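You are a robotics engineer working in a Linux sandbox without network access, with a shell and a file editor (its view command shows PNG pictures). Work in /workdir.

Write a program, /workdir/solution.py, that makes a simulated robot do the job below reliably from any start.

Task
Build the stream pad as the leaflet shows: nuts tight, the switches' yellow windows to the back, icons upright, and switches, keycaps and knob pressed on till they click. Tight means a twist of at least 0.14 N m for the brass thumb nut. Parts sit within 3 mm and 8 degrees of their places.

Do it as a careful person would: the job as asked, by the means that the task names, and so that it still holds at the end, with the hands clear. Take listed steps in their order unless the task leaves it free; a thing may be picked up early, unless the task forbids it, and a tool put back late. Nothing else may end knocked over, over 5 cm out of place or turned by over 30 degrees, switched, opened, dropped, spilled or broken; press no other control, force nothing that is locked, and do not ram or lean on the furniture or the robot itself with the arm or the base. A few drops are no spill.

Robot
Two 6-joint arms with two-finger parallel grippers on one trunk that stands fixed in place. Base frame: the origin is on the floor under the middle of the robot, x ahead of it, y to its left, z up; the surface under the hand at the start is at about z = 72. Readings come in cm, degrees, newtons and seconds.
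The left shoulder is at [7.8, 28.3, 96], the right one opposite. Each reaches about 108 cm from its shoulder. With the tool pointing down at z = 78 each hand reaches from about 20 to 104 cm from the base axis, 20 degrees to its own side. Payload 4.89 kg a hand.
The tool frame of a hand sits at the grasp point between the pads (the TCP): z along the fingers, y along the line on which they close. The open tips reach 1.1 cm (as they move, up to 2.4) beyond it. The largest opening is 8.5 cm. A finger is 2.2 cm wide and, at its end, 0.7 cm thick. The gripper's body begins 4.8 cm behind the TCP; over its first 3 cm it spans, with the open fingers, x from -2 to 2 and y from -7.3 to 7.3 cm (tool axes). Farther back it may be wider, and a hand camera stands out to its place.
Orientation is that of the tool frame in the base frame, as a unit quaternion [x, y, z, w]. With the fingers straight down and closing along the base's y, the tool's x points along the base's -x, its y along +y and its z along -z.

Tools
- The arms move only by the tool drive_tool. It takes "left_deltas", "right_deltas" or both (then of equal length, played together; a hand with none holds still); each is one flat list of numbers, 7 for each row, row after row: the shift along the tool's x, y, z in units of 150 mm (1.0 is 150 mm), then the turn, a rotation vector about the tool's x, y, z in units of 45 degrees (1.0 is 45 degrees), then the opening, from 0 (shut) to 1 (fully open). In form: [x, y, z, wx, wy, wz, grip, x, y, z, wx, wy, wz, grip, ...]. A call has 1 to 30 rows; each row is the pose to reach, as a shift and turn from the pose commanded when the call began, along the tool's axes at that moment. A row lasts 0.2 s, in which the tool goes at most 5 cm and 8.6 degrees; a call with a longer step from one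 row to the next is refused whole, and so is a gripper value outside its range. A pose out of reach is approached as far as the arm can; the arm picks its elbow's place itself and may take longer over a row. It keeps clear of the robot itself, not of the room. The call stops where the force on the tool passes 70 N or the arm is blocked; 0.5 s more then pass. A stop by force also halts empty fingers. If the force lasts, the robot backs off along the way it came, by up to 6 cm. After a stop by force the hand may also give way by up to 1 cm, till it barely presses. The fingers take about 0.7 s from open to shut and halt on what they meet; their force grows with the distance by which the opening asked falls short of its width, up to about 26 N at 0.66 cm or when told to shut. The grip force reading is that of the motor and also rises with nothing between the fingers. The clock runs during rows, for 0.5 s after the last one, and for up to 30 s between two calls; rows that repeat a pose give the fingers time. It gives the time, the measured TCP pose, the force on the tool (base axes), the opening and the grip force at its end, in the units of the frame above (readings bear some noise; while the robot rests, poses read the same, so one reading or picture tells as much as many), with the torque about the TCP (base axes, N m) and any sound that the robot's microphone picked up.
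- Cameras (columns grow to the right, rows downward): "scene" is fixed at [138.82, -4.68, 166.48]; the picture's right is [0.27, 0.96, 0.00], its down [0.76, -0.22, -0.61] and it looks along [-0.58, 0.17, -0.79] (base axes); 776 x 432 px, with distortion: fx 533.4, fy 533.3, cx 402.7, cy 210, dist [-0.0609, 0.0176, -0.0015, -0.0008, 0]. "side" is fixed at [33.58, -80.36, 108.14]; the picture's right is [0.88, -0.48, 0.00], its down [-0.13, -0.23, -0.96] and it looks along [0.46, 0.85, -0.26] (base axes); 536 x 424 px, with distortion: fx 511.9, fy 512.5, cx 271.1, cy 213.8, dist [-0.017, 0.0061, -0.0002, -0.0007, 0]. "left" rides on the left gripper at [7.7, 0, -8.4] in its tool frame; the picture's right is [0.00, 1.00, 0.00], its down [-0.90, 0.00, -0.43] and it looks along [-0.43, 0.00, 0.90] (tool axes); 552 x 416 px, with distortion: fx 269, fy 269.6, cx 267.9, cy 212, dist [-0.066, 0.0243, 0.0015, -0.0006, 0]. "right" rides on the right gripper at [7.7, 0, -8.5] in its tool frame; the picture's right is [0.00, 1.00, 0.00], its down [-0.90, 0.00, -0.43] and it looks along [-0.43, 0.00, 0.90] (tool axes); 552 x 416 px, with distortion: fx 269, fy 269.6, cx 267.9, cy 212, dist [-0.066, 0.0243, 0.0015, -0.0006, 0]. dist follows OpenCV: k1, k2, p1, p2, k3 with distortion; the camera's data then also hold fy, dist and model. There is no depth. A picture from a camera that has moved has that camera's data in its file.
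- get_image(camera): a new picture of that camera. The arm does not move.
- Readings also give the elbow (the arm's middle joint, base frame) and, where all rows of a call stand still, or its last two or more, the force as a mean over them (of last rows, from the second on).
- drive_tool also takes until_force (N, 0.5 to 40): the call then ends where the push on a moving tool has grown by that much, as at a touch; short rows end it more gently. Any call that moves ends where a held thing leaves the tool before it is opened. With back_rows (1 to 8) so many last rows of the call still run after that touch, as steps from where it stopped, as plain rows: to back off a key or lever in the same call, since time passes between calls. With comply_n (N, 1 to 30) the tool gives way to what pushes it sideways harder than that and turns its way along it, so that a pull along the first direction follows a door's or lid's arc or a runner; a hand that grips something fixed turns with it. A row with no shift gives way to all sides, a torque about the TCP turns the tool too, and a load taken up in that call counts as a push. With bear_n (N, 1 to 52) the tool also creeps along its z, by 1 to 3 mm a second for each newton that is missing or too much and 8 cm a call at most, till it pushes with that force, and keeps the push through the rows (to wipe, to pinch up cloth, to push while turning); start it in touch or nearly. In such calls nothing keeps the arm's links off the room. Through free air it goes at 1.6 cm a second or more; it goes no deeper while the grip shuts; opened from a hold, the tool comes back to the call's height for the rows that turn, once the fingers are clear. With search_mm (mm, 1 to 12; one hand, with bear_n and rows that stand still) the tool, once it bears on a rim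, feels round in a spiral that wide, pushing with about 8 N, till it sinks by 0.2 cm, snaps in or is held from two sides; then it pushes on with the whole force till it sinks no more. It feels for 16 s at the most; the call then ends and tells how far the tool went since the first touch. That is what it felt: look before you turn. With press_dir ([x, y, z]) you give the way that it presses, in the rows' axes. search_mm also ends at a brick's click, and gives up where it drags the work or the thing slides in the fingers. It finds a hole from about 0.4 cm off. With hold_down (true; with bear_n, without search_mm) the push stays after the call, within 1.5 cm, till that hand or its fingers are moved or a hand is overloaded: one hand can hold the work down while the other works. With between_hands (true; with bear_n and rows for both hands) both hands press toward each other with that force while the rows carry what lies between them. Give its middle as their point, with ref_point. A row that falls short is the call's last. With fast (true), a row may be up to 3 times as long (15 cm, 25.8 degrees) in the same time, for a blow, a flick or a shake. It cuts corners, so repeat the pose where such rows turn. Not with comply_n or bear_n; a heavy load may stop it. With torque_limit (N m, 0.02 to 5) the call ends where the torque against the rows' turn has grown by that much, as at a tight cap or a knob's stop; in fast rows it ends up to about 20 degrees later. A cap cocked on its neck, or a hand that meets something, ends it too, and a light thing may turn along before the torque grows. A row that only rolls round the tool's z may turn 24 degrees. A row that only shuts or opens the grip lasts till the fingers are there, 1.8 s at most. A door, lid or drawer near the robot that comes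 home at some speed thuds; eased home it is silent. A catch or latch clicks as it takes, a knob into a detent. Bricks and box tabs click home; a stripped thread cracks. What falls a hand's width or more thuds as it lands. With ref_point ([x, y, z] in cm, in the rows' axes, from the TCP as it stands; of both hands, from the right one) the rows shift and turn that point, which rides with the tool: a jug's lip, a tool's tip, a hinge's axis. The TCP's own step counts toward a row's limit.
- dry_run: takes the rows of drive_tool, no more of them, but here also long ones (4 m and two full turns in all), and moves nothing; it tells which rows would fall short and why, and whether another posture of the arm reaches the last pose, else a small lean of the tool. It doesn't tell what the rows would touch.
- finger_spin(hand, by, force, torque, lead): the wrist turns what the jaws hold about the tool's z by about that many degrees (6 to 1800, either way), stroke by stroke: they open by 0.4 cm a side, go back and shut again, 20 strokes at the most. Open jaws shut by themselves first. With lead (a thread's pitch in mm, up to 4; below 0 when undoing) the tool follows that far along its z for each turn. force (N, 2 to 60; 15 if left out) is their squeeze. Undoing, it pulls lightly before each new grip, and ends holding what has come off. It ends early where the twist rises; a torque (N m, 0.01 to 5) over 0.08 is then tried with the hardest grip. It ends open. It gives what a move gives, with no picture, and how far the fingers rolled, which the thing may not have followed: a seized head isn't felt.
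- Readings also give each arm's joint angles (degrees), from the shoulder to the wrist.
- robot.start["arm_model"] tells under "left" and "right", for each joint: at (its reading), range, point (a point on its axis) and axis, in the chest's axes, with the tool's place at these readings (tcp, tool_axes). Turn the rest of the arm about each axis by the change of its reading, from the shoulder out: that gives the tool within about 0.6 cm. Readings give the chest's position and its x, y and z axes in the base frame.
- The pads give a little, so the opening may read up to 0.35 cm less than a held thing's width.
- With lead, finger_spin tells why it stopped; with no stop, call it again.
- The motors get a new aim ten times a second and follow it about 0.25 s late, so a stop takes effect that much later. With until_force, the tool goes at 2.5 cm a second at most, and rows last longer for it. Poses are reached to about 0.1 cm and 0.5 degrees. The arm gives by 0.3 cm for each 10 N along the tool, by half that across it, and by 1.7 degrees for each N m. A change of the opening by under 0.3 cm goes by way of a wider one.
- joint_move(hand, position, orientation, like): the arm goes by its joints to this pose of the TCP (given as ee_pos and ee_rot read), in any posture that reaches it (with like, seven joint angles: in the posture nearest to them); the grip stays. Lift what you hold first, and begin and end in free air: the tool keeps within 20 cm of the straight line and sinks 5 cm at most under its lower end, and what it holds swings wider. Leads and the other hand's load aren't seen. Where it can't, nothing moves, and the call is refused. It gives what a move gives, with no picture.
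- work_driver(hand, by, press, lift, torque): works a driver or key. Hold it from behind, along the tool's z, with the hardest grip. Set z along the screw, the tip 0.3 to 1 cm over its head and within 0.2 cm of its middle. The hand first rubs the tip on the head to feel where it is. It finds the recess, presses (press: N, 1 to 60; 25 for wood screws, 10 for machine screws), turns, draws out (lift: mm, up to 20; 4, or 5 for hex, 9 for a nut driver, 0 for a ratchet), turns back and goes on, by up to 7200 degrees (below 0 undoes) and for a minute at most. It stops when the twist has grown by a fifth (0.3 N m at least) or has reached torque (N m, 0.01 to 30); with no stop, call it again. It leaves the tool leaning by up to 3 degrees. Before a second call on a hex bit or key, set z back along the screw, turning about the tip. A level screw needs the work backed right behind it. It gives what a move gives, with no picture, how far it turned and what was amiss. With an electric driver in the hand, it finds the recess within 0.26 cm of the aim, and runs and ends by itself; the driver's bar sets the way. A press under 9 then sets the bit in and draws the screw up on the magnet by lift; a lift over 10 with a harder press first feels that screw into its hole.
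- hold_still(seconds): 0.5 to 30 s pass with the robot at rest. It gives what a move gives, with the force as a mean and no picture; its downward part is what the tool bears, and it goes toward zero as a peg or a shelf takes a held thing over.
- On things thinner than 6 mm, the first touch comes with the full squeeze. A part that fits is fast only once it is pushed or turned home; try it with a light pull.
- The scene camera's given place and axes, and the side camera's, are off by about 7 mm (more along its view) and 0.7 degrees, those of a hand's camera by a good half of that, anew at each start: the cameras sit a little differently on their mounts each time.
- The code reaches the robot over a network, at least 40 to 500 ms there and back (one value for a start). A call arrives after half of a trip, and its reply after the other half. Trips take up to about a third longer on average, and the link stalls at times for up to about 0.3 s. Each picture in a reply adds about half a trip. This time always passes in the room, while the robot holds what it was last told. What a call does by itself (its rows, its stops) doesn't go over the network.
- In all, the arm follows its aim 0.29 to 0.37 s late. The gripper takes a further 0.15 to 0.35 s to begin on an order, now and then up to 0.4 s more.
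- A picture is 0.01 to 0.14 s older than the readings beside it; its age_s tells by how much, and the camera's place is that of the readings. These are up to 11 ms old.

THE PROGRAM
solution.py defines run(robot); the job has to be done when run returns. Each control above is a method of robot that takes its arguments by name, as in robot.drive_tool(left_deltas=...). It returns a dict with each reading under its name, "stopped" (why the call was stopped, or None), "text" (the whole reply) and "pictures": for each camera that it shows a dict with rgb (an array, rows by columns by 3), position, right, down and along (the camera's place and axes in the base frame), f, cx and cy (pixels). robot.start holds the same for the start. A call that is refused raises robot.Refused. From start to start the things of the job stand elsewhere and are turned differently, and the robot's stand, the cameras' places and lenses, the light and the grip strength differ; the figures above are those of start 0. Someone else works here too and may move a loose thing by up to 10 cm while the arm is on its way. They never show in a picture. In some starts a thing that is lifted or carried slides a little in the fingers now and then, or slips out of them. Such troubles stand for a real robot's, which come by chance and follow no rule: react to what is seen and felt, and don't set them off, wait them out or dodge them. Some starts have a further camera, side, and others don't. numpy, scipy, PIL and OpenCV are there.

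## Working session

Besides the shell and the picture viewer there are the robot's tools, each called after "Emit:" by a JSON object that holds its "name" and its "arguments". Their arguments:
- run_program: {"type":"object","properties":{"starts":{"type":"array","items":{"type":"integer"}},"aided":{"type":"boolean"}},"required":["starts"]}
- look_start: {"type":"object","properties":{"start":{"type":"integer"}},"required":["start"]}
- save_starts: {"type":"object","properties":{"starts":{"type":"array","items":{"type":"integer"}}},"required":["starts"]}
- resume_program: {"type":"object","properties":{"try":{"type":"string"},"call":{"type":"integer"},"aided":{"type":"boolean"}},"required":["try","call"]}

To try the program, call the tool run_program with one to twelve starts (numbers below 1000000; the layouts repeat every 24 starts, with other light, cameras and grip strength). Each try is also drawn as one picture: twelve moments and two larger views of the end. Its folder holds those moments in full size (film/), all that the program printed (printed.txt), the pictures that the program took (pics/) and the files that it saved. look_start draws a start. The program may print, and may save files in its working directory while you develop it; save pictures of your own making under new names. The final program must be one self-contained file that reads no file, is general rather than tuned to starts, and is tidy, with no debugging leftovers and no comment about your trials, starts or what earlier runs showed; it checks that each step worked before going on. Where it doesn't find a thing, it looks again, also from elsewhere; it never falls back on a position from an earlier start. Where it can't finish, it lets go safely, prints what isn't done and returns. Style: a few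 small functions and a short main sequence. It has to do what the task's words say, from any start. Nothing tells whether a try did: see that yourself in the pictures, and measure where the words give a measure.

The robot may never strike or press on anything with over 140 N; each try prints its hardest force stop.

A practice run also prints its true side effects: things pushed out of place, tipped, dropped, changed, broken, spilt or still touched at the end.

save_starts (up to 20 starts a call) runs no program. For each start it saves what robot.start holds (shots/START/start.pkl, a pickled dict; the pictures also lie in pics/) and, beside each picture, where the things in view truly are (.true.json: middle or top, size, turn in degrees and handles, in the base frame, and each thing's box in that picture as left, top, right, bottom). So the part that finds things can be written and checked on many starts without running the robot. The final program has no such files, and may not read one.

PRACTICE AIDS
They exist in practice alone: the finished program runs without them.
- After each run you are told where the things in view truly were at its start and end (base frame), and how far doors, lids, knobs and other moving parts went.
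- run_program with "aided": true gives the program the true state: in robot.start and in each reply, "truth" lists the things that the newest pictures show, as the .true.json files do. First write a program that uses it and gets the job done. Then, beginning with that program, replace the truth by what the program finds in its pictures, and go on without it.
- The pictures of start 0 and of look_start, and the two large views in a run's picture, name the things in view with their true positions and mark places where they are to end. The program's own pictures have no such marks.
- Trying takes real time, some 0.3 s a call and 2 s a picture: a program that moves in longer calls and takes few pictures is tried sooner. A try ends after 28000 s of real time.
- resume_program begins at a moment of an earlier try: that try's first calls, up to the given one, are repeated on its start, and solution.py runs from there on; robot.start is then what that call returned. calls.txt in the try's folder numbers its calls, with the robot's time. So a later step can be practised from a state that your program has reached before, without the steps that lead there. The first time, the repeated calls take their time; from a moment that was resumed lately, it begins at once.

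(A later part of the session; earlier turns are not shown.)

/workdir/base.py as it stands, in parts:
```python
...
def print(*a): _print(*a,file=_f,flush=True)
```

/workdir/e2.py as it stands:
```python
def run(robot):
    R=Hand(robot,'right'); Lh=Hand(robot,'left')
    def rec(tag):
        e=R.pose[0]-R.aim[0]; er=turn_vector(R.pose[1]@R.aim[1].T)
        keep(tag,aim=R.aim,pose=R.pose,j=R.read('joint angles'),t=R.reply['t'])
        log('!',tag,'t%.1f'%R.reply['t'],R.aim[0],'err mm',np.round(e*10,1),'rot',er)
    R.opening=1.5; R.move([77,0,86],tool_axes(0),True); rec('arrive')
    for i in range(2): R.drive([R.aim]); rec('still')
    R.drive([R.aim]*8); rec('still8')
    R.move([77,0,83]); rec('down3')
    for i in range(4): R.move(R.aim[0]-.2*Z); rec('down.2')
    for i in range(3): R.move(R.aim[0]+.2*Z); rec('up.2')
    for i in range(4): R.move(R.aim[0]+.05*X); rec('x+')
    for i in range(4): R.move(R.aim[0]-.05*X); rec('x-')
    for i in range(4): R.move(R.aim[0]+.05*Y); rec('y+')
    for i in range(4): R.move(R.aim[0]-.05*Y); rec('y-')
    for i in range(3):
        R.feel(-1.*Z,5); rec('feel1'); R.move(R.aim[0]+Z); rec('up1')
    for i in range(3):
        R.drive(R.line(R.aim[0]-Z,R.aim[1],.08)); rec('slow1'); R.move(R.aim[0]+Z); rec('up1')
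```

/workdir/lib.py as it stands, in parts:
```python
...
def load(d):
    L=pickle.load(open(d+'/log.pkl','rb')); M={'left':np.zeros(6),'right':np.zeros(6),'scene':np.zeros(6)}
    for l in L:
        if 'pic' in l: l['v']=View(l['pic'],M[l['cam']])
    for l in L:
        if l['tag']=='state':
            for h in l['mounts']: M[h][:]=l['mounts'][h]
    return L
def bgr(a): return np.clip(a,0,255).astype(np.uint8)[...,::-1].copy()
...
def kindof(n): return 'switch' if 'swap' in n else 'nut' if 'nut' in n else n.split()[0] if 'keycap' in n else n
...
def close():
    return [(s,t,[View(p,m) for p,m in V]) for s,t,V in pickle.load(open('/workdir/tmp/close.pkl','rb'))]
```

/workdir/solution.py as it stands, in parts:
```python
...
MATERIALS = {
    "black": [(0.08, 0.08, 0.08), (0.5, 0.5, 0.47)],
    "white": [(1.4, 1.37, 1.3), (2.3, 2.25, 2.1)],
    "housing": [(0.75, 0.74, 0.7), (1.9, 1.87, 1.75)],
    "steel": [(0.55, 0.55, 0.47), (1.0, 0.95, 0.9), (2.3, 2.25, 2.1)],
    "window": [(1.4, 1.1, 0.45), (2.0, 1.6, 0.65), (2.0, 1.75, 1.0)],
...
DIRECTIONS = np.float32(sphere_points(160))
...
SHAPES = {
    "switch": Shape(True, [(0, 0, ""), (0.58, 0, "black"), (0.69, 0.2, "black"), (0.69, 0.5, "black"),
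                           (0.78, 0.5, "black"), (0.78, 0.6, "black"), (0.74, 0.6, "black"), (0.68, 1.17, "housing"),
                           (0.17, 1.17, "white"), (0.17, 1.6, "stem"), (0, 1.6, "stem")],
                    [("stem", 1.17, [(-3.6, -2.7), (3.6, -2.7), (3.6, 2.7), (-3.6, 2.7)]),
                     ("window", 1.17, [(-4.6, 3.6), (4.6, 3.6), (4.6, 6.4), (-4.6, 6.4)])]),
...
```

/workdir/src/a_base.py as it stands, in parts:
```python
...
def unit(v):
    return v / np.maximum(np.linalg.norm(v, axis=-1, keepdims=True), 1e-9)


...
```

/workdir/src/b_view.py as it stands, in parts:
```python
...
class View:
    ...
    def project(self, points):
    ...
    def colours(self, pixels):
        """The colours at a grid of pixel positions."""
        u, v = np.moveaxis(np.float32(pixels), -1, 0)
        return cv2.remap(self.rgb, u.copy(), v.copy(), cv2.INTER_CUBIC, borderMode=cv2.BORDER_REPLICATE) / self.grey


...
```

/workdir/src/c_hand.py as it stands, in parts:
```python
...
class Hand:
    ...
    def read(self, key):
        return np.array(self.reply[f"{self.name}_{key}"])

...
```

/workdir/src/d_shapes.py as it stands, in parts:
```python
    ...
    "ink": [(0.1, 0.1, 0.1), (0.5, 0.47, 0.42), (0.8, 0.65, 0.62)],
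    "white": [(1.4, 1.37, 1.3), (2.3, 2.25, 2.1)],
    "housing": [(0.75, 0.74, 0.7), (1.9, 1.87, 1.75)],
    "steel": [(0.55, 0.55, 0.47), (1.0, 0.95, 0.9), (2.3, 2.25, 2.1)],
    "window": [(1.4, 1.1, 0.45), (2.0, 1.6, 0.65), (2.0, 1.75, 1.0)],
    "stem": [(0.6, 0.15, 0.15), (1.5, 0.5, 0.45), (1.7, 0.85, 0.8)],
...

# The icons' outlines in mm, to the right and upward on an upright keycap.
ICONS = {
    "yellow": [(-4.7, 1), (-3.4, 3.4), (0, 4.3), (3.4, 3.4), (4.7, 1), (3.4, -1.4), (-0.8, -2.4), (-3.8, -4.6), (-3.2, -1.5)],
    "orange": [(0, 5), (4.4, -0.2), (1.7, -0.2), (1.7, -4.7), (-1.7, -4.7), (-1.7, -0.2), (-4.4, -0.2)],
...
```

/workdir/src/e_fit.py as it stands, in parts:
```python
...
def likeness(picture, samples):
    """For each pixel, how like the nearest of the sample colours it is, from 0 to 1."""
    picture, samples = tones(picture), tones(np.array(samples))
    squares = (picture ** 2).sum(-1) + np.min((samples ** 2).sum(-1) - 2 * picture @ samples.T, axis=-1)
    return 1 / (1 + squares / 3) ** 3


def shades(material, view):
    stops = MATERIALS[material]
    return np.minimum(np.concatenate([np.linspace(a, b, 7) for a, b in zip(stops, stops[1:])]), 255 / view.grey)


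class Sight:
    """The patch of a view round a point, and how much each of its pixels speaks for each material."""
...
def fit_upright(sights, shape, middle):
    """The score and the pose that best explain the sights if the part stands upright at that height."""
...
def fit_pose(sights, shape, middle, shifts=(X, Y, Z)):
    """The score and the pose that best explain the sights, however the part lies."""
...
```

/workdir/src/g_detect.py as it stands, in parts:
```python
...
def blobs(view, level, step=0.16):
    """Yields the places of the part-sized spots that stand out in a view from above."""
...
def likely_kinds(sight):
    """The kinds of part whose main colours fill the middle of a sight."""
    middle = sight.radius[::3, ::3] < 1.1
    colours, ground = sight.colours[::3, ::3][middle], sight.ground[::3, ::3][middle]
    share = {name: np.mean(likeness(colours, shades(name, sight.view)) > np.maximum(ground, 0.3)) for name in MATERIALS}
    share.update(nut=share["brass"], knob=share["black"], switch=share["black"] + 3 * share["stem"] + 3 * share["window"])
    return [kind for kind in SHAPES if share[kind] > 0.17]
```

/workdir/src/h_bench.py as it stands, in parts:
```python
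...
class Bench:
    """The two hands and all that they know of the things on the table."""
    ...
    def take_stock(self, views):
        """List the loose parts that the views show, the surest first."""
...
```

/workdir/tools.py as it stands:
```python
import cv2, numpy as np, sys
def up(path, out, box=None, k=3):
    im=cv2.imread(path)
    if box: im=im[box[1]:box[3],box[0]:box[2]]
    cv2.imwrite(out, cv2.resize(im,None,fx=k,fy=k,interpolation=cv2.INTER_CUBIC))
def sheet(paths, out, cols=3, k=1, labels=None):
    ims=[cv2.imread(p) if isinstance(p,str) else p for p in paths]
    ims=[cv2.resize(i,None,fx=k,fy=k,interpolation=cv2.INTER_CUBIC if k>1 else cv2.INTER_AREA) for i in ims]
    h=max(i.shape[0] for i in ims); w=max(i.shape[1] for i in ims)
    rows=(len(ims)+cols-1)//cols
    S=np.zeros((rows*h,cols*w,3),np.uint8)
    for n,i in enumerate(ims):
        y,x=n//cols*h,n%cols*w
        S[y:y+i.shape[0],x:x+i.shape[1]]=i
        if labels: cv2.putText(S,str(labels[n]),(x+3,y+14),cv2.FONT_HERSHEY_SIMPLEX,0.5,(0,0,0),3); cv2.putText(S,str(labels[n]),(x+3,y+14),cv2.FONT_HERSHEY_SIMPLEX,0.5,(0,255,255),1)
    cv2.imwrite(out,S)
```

```bash
cd /workdir && grep -a -i -h "spin\|rolled\|twist" runs/00[5-9]_start0/log.txt runs/01[0-2]_start0/log.txt runs/00[5-9]_start0/printed.txt 2>/dev/null | cut -c1-420 | head -14; grep -n "finger_spin" -B12 -A3 e2.py e3.py | head -70
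```

```text
l spin -> [76.26  8.47 78.48] err [ 0.16  0.02 -0.11] [ 0.57  0.23 -0.11] F [0.0, -0.3, 0.4] M [-0.02, -0.01, 0.01] w 3.27 0.0 t 141.2 
    TEXT ['fingers rolled: 720.0', 'strokes: 6']
l spin -> [76.2   8.49 78.37] err [ 0.1   0.04 -0.22] [0.8  0.11 0.12] F [0.0, -0.5, -0.5] M [0.01, -0.05, 0.01] w 3.27 0.1 t 193.4 
    TEXT ['fingers rolled: 720.0', 'strokes: 6']
l spin -> [76.22  8.48 78.27] err [ 0.12  0.03 -0.32] [ 1.15 -0.11  0.12] F [-0.4, -0.4, 1.0] M [0.01, 0.01, 0.02] w 3.35 0.0 t 244.7 
    TEXT ['fingers rolled: 720.0', 'strokes: 6']
l spin -> [76.21  8.48 78.27] err [ 0.11  0.03 -0.32] [  1.17   0.13 -19.11] F [-0.3, 0.0, 0.1] M [-0.01, 0.0, -0.01] w 3.35 0.1 t 258.6 the twist at the wrist rose to the torque asked for
    TEXT ['fingers rolled: 16.0', 'strokes: 2', 'stopped: the twist at the wrist rose to the torque asked for']
l spin -> [76.08  8.42 78.  ] err [0.02 0.04 0.  ] [  0.12  -0.27 159.57] F [0.6, 1.2, -0.6] M [0.0, 0.0, -0.02] w 3.3 0.1 t 184.5 the twist at the wrist rose to the torque asked for
    TEXT ['fingers rolled: 8.0', 'strokes: 2', 'stopped: the twist at the wrist rose to the torque asked for']
```

```bash
cd /workdir && cat > t12.py <<'E'
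from lib import *
import lib
class R: start=pickle.load(open('shots/0/start.pkl','rb'))
ims=[];lab=[]
CL=close()
for d in sys.argv[1:]:
    L=load(d); s=d[-2:]; b=Bench(R); st=[l for l in L if l['tag']=='state'][0]
    b.poses={getattr(lib,n):p for n,p in st['poses'].items()}
    V=[l['v'] for l in L if l['tag']=='survey']; t0=time.time(); b.take_stock(V)
    T=[t for ss,t,_ in CL if ss==s]; out=[]
    for t in T:
        m=[p for p in b.loose if np.linalg.norm(p.place[:2]-t['centre'][:2])<1.2]
        if not m or m[0].kind!=kindof(t['name']):
            out.append(f"MISS {kindof(t['name'])} {t['tilt']} {np.round(t['centre'])} {m and (m[0].kind,round(m[0].score,1))}"); c=np.array(t['centre'])
            v=min(V,key=lambda v:abs(v.project(c)[1]-130)); ims.append(bgr(Sight(v,c).colours*125)); lab.append(s+' miss')
    for p in b.loose:
        if min(np.linalg.norm(p.place[:2]-t['centre'][:2]) for t in T)>1.2:
            out.append(f"EXTRA {p.kind} {p.score:.1f} {np.round(p.place)}"); v=min(V,key=lambda v:abs(v.project(p.place)[1]-130)); ims.append(bgr(Sight(v,p.place).colours*125)); lab.append(f'{s} {p.kind} {p.score:.1f}')
    print(s,len(b.loose),'%.0fs'%(time.time()-t0),{k:round(float(min(p.score for p in b.loose if p.kind==k)),1) for k in('switch','nut','knob') if any(p.kind==k for p in b.loose)},*out,sep=' | ')
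if ims: sheet(ims[:40],'tmp/a%s.png'%s,8,1,lab)
E
export OMP_NUM_THREADS=1; python3 t12.py runs/015_start29 runs/015_start43 runs/016_start2* runs/016_start31 > tmp/o2 & python3 t12.py runs/016_start3[3579] runs/016_start44; wait; cat tmp/o2
```

```text
33 | 16 | 11s | {'switch': 1.5, 'nut': 4.3, 'knob': 2.3} | MISS switch 0 [ 66. -20.  74.] []
35 | 12 | 8s | {'switch': 1.7, 'nut': 3.6, 'knob': 2.0} | MISS switch 0 [ 66. -29.  74.] [] | MISS switch 0 [ 71. -29.  74.] [] | MISS switch 0 [ 81. -19.  74.] [] | MISS switch 0 [ 94. -19.  74.] [] | MISS switch 101 [ 62. -18.  73.] ('knob', np.float32(2.0)) | MISS switch 0 [78. -5. 74.] []
37 | 16 | 12s | {'switch': 1.2, 'nut': 4.1, 'knob': 2.2} | MISS switch 0 [66.  4. 74.] ('knob', np.float32(2.2)) | MISS nut 0 [66. 22. 74.] []
39 | 14 | 11s | {'switch': 1.7, 'nut': 4.0, 'knob': 3.5} | MISS switch 0 [ 90. -24.  73.] [] | MISS switch 0 [ 99. -23.  73.] [] | MISS switch 0 [ 85. -14.  74.] []
44 | 17 | 17s | {'switch': 1.1, 'nut': 4.9, 'knob': 2.9}
29 | 16 | 11s | {'switch': 1.6, 'nut': 4.4, 'knob': 2.1} | MISS switch 0 [ 88. -35.  74.] [] | MISS switch 0 [61. -9. 74.] ('knob', np.float32(2.1))
43 | 17 | 8s | {'switch': 1.1, 'nut': 2.4, 'knob': 4.2}
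27 | 16 | 9s | {'switch': 1.9, 'nut': 4.1, 'knob': 3.6} | MISS switch 0 [89. -9. 74.] []
28 | 16 | 10s | {'switch': 1.5, 'nut': 3.1, 'knob': 0.9} | MISS switch 17 [ 76. -30.  74.] [] | MISS switch 0 [ 87. -11.  74.] [] | EXTRA knob 0.9 [71. 40. 75.]
31 | 17 | 10s | {'switch': 1.9, 'nut': 3.8, 'knob': 1.5} | EXTRA knob 1.5 [ 87. -29.  74.]
```

```bash
cd /workdir && python3 -c "
from tools import *
sheet(['tmp/a44.png','tmp/a31.png'],'tmp/a.png',1)"; cat > t17.py <<'E'
from lib import *
# at true switch places in the survey views: blob present? kinds? scores
CL=close()
for d in ['runs/016_start35','runs/016_start39','runs/016_start28','runs/015_start29']:
    L=load(d); s=d[-2:]; V=[l['v'] for l in L if l['tag']=='survey']; B=[list(blobs(v,73.3)) for v in V]
    for t in [t for ss,t,_ in CL if ss==s and 'swap' in t['name']]:
        c=np.array(t['centre']); i=int(np.argmin([abs(v.project(c)[1]-130) for v in V])); S=Sight(V[i],c)
        mid=S.radius<1.1; sh={n:round(float(np.mean(likeness(S.colours[mid],shades(n,V[i]))>np.maximum(S.ground[mid],.3))),2) for n in('black','stem','window','white')}
        print(s,t['tilt'],'blob %.1f'%min([np.linalg.norm((b-c)[:2]) for b in B[i]]+[9]),likely_kinds(S),sh,'%.1f %.1f'%tuple(fit_pose([S],SHAPES[k],c,(X,Y))[0] for k in('switch','knob')))
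E
python3 t17.py
```

```text
35 0 blob 0.4 [] {'black': 0.09, 'stem': 0.0, 'window': 0.0, 'white': 0.34} 1.6 1.3
35 0 blob 0.2 [] {'black': 0.09, 'stem': 0.0, 'window': 0.0, 'white': 0.28} 1.6 0.8
35 0 blob 0.4 [] {'black': 0.04, 'stem': 0.02, 'window': 0.01, 'white': 0.17} 0.6 0.1
35 0 blob 0.9 [] {'black': 0.04, 'stem': 0.01, 'window': 0.0, 'white': 0.18} 0.1 -0.6
35 101 blob 0.8 ['switch', 'knob'] {'black': 0.48, 'stem': 0.0, 'window': 0.0, 'white': 0.14} 2.0 1.9
35 0 blob 0.4 [] {'black': 0.07, 'stem': 0.02, 'window': 0.01, 'white': 0.22} 1.7 1.3
35 0 blob 0.2 [] {'black': 0.01, 'stem': 0.01, 'window': 0.02, 'white': 0.25} 1.9 0.9
39 0 blob 0.3 [] {'black': 0.12, 'stem': 0.01, 'window': 0.0, 'white': 0.22} 2.0 1.4
39 0 blob 0.4 ['switch'] {'black': 0.14, 'stem': 0.02, 'window': 0.0, 'white': 0.19} 1.5 0.9
39 0 blob 0.3 ['nut'] {'black': 0.0, 'stem': 0.03, 'window': 0.0, 'white': 0.28} 1.4 0.4
39 0 blob 0.4 ['switch', 'nut'] {'black': 0.09, 'stem': 0.02, 'window': 0.03, 'white': 0.26} 1.7 1.0
39 0 blob 0.2 ['switch'] {'black': 0.15, 'stem': 0.02, 'window': 0.02, 'white': 0.22} 1.8 1.3
39 0 blob 0.3 [] {'black': 0.1, 'stem': 0.01, 'window': 0.0, 'white': 0.23} 1.7 1.2
39 0 blob 0.2 [] {'black': 0.1, 'stem': 0.02, 'window': 0.0, 'white': 0.23} 1.9 0.9
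28 17 blob 0.6 [] {'black': 0.06, 'stem': 0.01, 'window': 0.01, 'white': 0.24} 1.0 0.1
28 0 blob 0.0 [] {'black': 0.09, 'stem': 0.02, 'window': 0.02, 'white': 0.23} 2.0 1.4
28 0 blob 0.5 ['switch'] {'black': 0.13, 'stem': 0.01, 'window': 0.01, 'white': 0.21} 1.5 0.9
28 0 blob 0.4 [] {'black': 0.11, 'stem': 0.01, 'window': 0.0, 'white': 0.23} 2.0 1.3
28 0 blob 0.2 ['switch'] {'black': 0.1, 'stem': 0.01, 'window': 0.01, 'white': 0.22} 2.0 1.2
28 0 blob 0.3 [] {'black': 0.11, 'stem': 0.02, 'window': 0.0, 'white': 0.26} 2.1 1.3
28 0 blob 0.3 ['switch'] {'black': 0.09, 'stem': 0.03, 'window': 0.02, 'white': 0.26} 1.9 1.0
29 0 blob 0.1 [] {'black': 0.09, 'stem': 0.01, 'window': 0.02, 'white': 0.22} 1.5 1.0
29 101 blob 0.3 ['switch', 'knob'] {'black': 0.39, 'stem': 0.0, 'window': 0.0, 'white': 0.12} 1.2 0.8
29 0 blob 1.4 [] {'black': 0.09, 'stem': 0.01, 'window': 0.01, 'white': 0.19} 0.6 -0.1
29 0 blob 0.8 ['nut'] {'black': 0.14, 'stem': 0.0, 'window': 0.0, 'white': 0.25} 2.2 2.0
29 0 blob 0.1 ['switch'] {'black': 0.16, 'stem': 0.0, 'window': 0.0, 'white': 0.19} 1.6 2.1
29 0 blob 0.5 [] {'black': 0.06, 'stem': 0.02, 'window': 0.02, 'white': 0.24} 1.8 0.9
29 0 blob 0.3 ['switch'] {'black': 0.07, 'stem': 0.03, 'window': 0.02, 'white': 0.26} 2.0 1.0
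```

View /workdir/tmp/a.png

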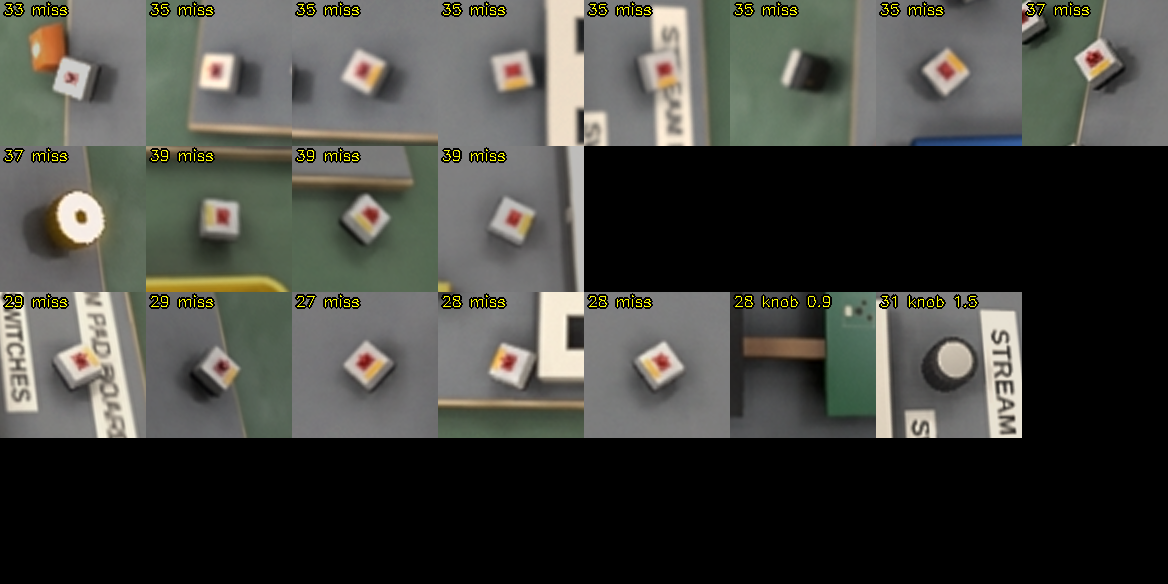

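```bash
cd /workdir && cat > t18.py <<'E'
from lib import *
M={}
for s,t,V in close():
    k=kindof(t['name']); c=np.array(t['centre']); sh=SHAPES[k]
    if t['tilt']>3: continue
    fl=72.9 if c[2]-sh.height/2>72.5 else 72
    S=[Sight(v,c) for v in V]; sc,p,R=fit_upright(S,sh,np.r_[c[:2],fl+sh.height/2])
    if sc<{'switch':1,'knob':1.7}.get(k,2.6): continue
    for x,v in zip(S,V):
        to=unit((x.eye-p)@R); vis=(unit(sh.normals)@to>.3)&sh.seen[np.argmax(DIRECTIONS@to)]
        col=v.colours(v.project(sh.points@R.T+p)[None])[0]
        for j,m in enumerate(sh.materials):
            q=vis&(sh.material==j)
            for top in (0,1):
                qq=q&((unit(sh.normals)[:,2]>.7)==top)
                if qq.sum()>5 and m!='edge': M.setdefault((k if k in('switch','knob','nut') else 'cap',str(m),top),[]).append(np.median(col[qq],0))
for k,c in sorted(M.items()):
    c=np.array(c); o=np.argsort(c.sum(1)); n=len(c)
    like=likeness(c,np.concatenate([np.linspace(a,b,7) for a,b in zip(MATERIALS[k[1]],MATERIALS[k[1]][1:])]))
    print(k,n,*[np.round(c[o[int(a*n):int(b*n)+1]].mean(0),2) for a,b in((0,.08),(.25,.4),(.6,.75),(.92,1))],'like %.2f %.2f'%(np.median(like),np.percentile(like,10)))
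E
python3 t18.py
```

```text
('cap', 'blue', 0) 20 [0.25 0.43 0.68] [0.31 0.52 0.83] [0.34 0.56 0.93] [0.38 0.65 1.07] like 0.78 0.61
('cap', 'blue', 1) 20 [0.52 0.8  1.22] [0.58 0.87 1.32] [0.63 0.94 1.42] [0.71 1.07 1.66] like 0.83 0.74
('cap', 'green', 0) 18 [0.23 0.51 0.29] [0.33 0.67 0.38] [0.36 0.73 0.42] [0.48 1.   0.56] like 0.72 0.41
('cap', 'green', 1) 18 [0.48 0.94 0.56] [0.63 1.19 0.7 ] [0.68 1.27 0.75] [0.84 1.64 0.97] like 0.91 0.47
('cap', 'ink', 1) 36 [0.38 0.33 0.3 ] [0.45 0.4  0.35] [0.56 0.5  0.44] [0.7  0.58 0.55] like 0.60 0.34
('cap', 'orange', 0) 14 [1.03 0.51 0.19] [1.12 0.56 0.22] [1.2  0.62 0.21] [1.28 0.65 0.25] like 0.66 0.42
('cap', 'orange', 1) 14 [1.66 0.87 0.44] [1.78 0.98 0.48] [1.96 1.06 0.49] [2.06 1.13 0.55] like 0.84 0.31
('cap', 'pink', 0) 18 [0.91 0.52 0.56] [1.12 0.64 0.68] [1.19 0.69 0.73] [1.34 0.82 0.83] like 0.82 0.62
('cap', 'pink', 1) 18 [1.66 0.98 1.04] [1.79 1.1  1.15] [1.95 1.19 1.24] [1.97 1.27 1.33] like 0.81 0.72
('cap', 'purple', 0) 16 [0.48 0.33 0.63] [0.59 0.42 0.75] [0.66 0.47 0.85] [0.7  0.52 0.97] like 0.76 0.54
('cap', 'purple', 1) 16 [0.97 0.69 1.19] [1.03 0.73 1.25] [1.12 0.79 1.36] [1.32 0.96 1.65] like 0.87 0.80
('cap', 'red', 0) 12 [0.73 0.21 0.2 ] [0.97 0.3  0.28] [1.07 0.32 0.28] [1.1  0.36 0.31] like 0.39 0.22
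('cap', 'red', 1) 12 [1.29 0.47 0.42] [1.54 0.54 0.48] [1.62 0.58 0.53] [1.65 0.7  0.62] like 0.86 0.41
('cap', 'white', 1) 80 [1.58 1.55 1.53] [1.87 1.81 1.77] [2.03 1.99 1.87] [2.35 2.31 2.21] like 0.76 0.35
('cap', 'yellow', 0) 18 [0.99 0.77 0.22] [1.13 0.89 0.28] [1.21 0.96 0.27] [1.3  1.04 0.33] like 0.72 0.60
('cap', 'yellow', 1) 18 [1.63 1.33 0.47] [1.72 1.46 0.55] [1.85 1.54 0.54] [2.11 1.75 0.63] like 0.80 0.28
('knob', 'black', 0) 12 [0.18 0.2  0.17] [0.27 0.27 0.25] [0.3  0.29 0.29] [0.33 0.32 0.31] like 0.81 0.71
('knob', 'black', 1) 12 [0.29 0.27 0.26] [0.41 0.39 0.37] [0.7  0.66 0.63] [0.97 0.93 0.9 ] like 0.70 0.01
('knob', 'steel', 1) 12 [0.85 0.79 0.73] [0.92 0.88 0.82] [1.99 1.94 1.81] [2.06 2.18 2.19] like 0.88 0.50
('nut', 'brass', 0) 36 [0.37 0.36 0.11] [0.52 0.43 0.21] [0.63 0.49 0.26] [0.71 0.54 0.26] like 0.04 0.03
('nut', 'brass', 1) 36 [0.68 0.49 0.15] [0.98 0.71 0.27] [1.9  1.48 0.65] [2.12 1.99 1.6 ] like 0.40 0.04
('switch', 'black', 0) 114 [0.19 0.2  0.17] [0.34 0.35 0.33] [0.43 0.42 0.41] [0.58 0.56 0.55] like 0.72 0.39
('switch', 'black', 1) 114 [0.33 0.33 0.31] [0.45 0.45 0.43] [0.57 0.56 0.54] [0.76 0.74 0.7 ] like 0.65 0.12
('switch', 'housing', 0) 114 [0.8  0.78 0.74] [0.96 0.93 0.89] [1.05 1.02 0.97] [1.3  1.28 1.24] like 0.82 0.67
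('switch', 'stem', 0) 114 [0.95 0.26 0.23] [1.07 0.32 0.29] [1.19 0.39 0.34] [1.32 0.5  0.45] like 0.61 0.12
('switch', 'stem', 1) 114 [1.16 0.43 0.39] [1.27 0.58 0.52] [1.43 0.74 0.68] [1.58 0.93 0.86] like 0.21 0.06
('switch', 'white', 1) 114 [1.41 1.32 1.26] [1.55 1.46 1.4 ] [1.74 1.65 1.57] [1.98 1.87 1.78] like 0.83 0.75
('switch', 'window', 1) 114 [1.54 1.18 0.55] [1.71 1.35 0.69] [1.85 1.5  0.84] [2.09 1.75 1.07] like 0.33 0.10
```

```bash
cd /workdir && python3 - <<'E'
s=open('src/d_shapes.py').read()
a=s.index('    "window"'); b=s.index('}\n\n# The icons')
s=s[:a]+'''    "window": [(1.45, 1.05, 0.3), (2.0, 1.55, 0.55), (2.1, 1.75, 1.1), (1.5, 1.2, 0.65)],
    "stem": [(0.8, 0.22, 0.19), (1.2, 0.42, 0.37), (1.35, 0.68, 0.62), (1.6, 0.95, 0.88)],
    "brass": [(0.35, 0.32, 0.08), (0.6, 0.48, 0.22), (0.7, 0.48, 0.13), (1.1, 0.78, 0.27), (1.9, 1.45, 0.55), (2.2, 2.1, 1.8)],
    "red": [(0.7, 0.2, 0.19), (1.07, 0.32, 0.28), (1.55, 0.55, 0.49), (1.75, 0.75, 0.67)],
    "orange": [(0.9, 0.44, 0.16), (1.25, 0.63, 0.23), (2.1, 1.15, 0.55)],
    "yellow": [(0.9, 0.71, 0.2), (2.15, 1.77, 0.65)],
    "green": [(0.22, 0.5, 0.28), (0.85, 1.65, 0.97)],
    "blue": [(0.23, 0.4, 0.65), (0.38, 0.64, 1.03), (0.72, 1.08, 1.68)],
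    "purple": [(0.46, 0.32, 0.6), (1.33, 0.97, 1.66)],
    "pink": [(0.9, 0.51, 0.55), (2.1, 1.33, 1.38)],
'''+s[b:]
s=s.replace('"white": [(1.4, 1.37, 1.3), (2.3, 2.25, 2.1)]','"white": [(1.4, 1.33, 1.27), (2.35, 2.28, 2.15)]')
open('src/d_shapes.py','w').write(s)
s=open('src/g_detect.py').read()
s=s.replace('switch=share["black"] + 3 * share["stem"] + 3 * share["window"])','switch=share["black"] + share["white"] + 3 * share["stem"])')
open('src/g_detect.py','w').write(s)
E
cat > t19.py <<'E'
from lib import *
# confusion at close range
E={}
for s,t,V in close()[int(sys.argv[1])::2]:
    k=kindof(t['name']); c=np.array(t['centre'])
    S=[Sight(v,c) for v in V]; ks=set(sum((likely_kinds(x) for x in S),[]))
    sc={j:fit_pose(S,SHAPES[j],c)[0] for j in ks|{k}}
    if sc[k]<.3: continue
    if k not in ks: print('not likely',s,k)
    for j in sc:
        if j!=k: E.setdefault((k,j),[]).append(sc[j]/sc[k])
    E.setdefault((k,k),[]).append(-sc[k])
print(*[f'{k[0]}>{k[1]} {len(e)} {max(e):.2f}' for k,e in sorted(E.items())],sep=' | ')
E
export OMP_NUM_THREADS=1; python3 t12.py runs/015_start29 runs/015_start43 runs/016_start2* runs/016_start31 > tmp/o2 & python3 t12.py runs/016_start3[3579] runs/016_start44; wait; cat tmp/o2;  python3 t19.py 0 > tmp/o2 & python3 t19.py 1; wait; cat tmp/o2
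```

```text
33 | 16 | 11s | {'switch': 1.8, 'nut': 4.6, 'knob': 2.3} | MISS switch 0 [ 66. -20.  74.] []
35 | 19 | 10s | {'switch': 1.0, 'nut': 4.0, 'knob': 2.0} | MISS switch 101 [ 62. -18.  73.] ('knob', np.float32(2.0)) | EXTRA switch 1.3 [ 95. -28.  74.] | EXTRA switch 1.2 [ 95. -16.  74.]
37 | 20 | 13s | {'switch': 1.2, 'nut': 1.6, 'knob': 4.1} | EXTRA switch 1.8 [ 94. -23.  74.] | EXTRA nut 1.6 [104.  31.  73.] | EXTRA switch 1.2 [ 95. -12.  74.]
39 | 18 | 11s | {'switch': 0.9, 'nut': 4.5, 'knob': 3.5} | EXTRA switch 0.9 [100. -18.  74.]
44 | 18 | 15s | {'switch': 0.9, 'nut': 5.2, 'knob': 2.9} | EXTRA switch 0.9 [ 90. -17.  74.]
29 | 19 | 12s | {'switch': 0.8, 'nut': 4.8, 'knob': 2.1} | MISS switch 0 [61. -9. 74.] ('knob', np.float32(2.1)) | EXTRA switch 1.1 [ 90. -39.  74.] | EXTRA switch 0.8 [ 90. -27.  74.]
43 | 19 | 9s | {'switch': 0.9, 'nut': 3.1, 'knob': 4.2} | EXTRA switch 1.1 [ 90. -27.  74.] | EXTRA switch 0.9 [ 90. -38.  74.]
27 | 19 | 11s | {'switch': 1.0, 'nut': 4.5, 'knob': 3.6} | EXTRA switch 1.3 [ 99. -39.  74.] | EXTRA switch 1.0 [ 99. -27.  74.]
28 | 18 | 11s | {'switch': 1.2, 'nut': 3.1, 'knob': 0.9} | MISS yellow 23 [58. -0. 73.] ('nut', np.float32(3.1)) | EXTRA knob 0.9 [71. 40. 75.]
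31 | 18 | 13s | {'switch': 0.8, 'nut': 4.6, 'knob': 1.5} | EXTRA knob 1.5 [ 87. -29.  74.] | EXTRA switch 0.8 [ 90. -27.  74.]
blue>blue 4 -2.67 | green>green 6 -3.04 | knob>knob 4 -2.15 | knob>nut 3 -0.07 | knob>switch 4 0.43 | nut>nut 13 -2.81 | nut>switch 3 0.19 | nut>yellow 5 0.60 | orange>orange 8 -2.62 | pink>pink 4 -3.65 | pink>switch 4 0.15 | purple>purple 5 -3.40 | red>red 4 -2.52 | red>switch 4 0.35 | switch>knob 3 0.53 | switch>nut 9 0.04 | switch>switch 31 -1.00 | yellow>nut 4 0.71 | yellow>yellow 4 -3.18
blue>blue 6 -3.05 | green>green 4 -3.03 | knob>knob 4 -1.68 | knob>nut 3 -0.11 | knob>switch 4 0.57 | nut>nut 7 -4.76 | nut>switch 3 0.19 | nut>yellow 2 0.55 | orange>orange 2 -3.47 | pink>pink 6 -2.75 | pink>switch 5 0.22 | purple>purple 5 -3.54 | red>red 6 -2.53 | red>switch 6 0.37 | switch>knob 4 0.40 | switch>nut 8 -0.06 | switch>switch 35 -0.96 | yellow>nut 6 0.77 | yellow>yellow 6 -3.32
```

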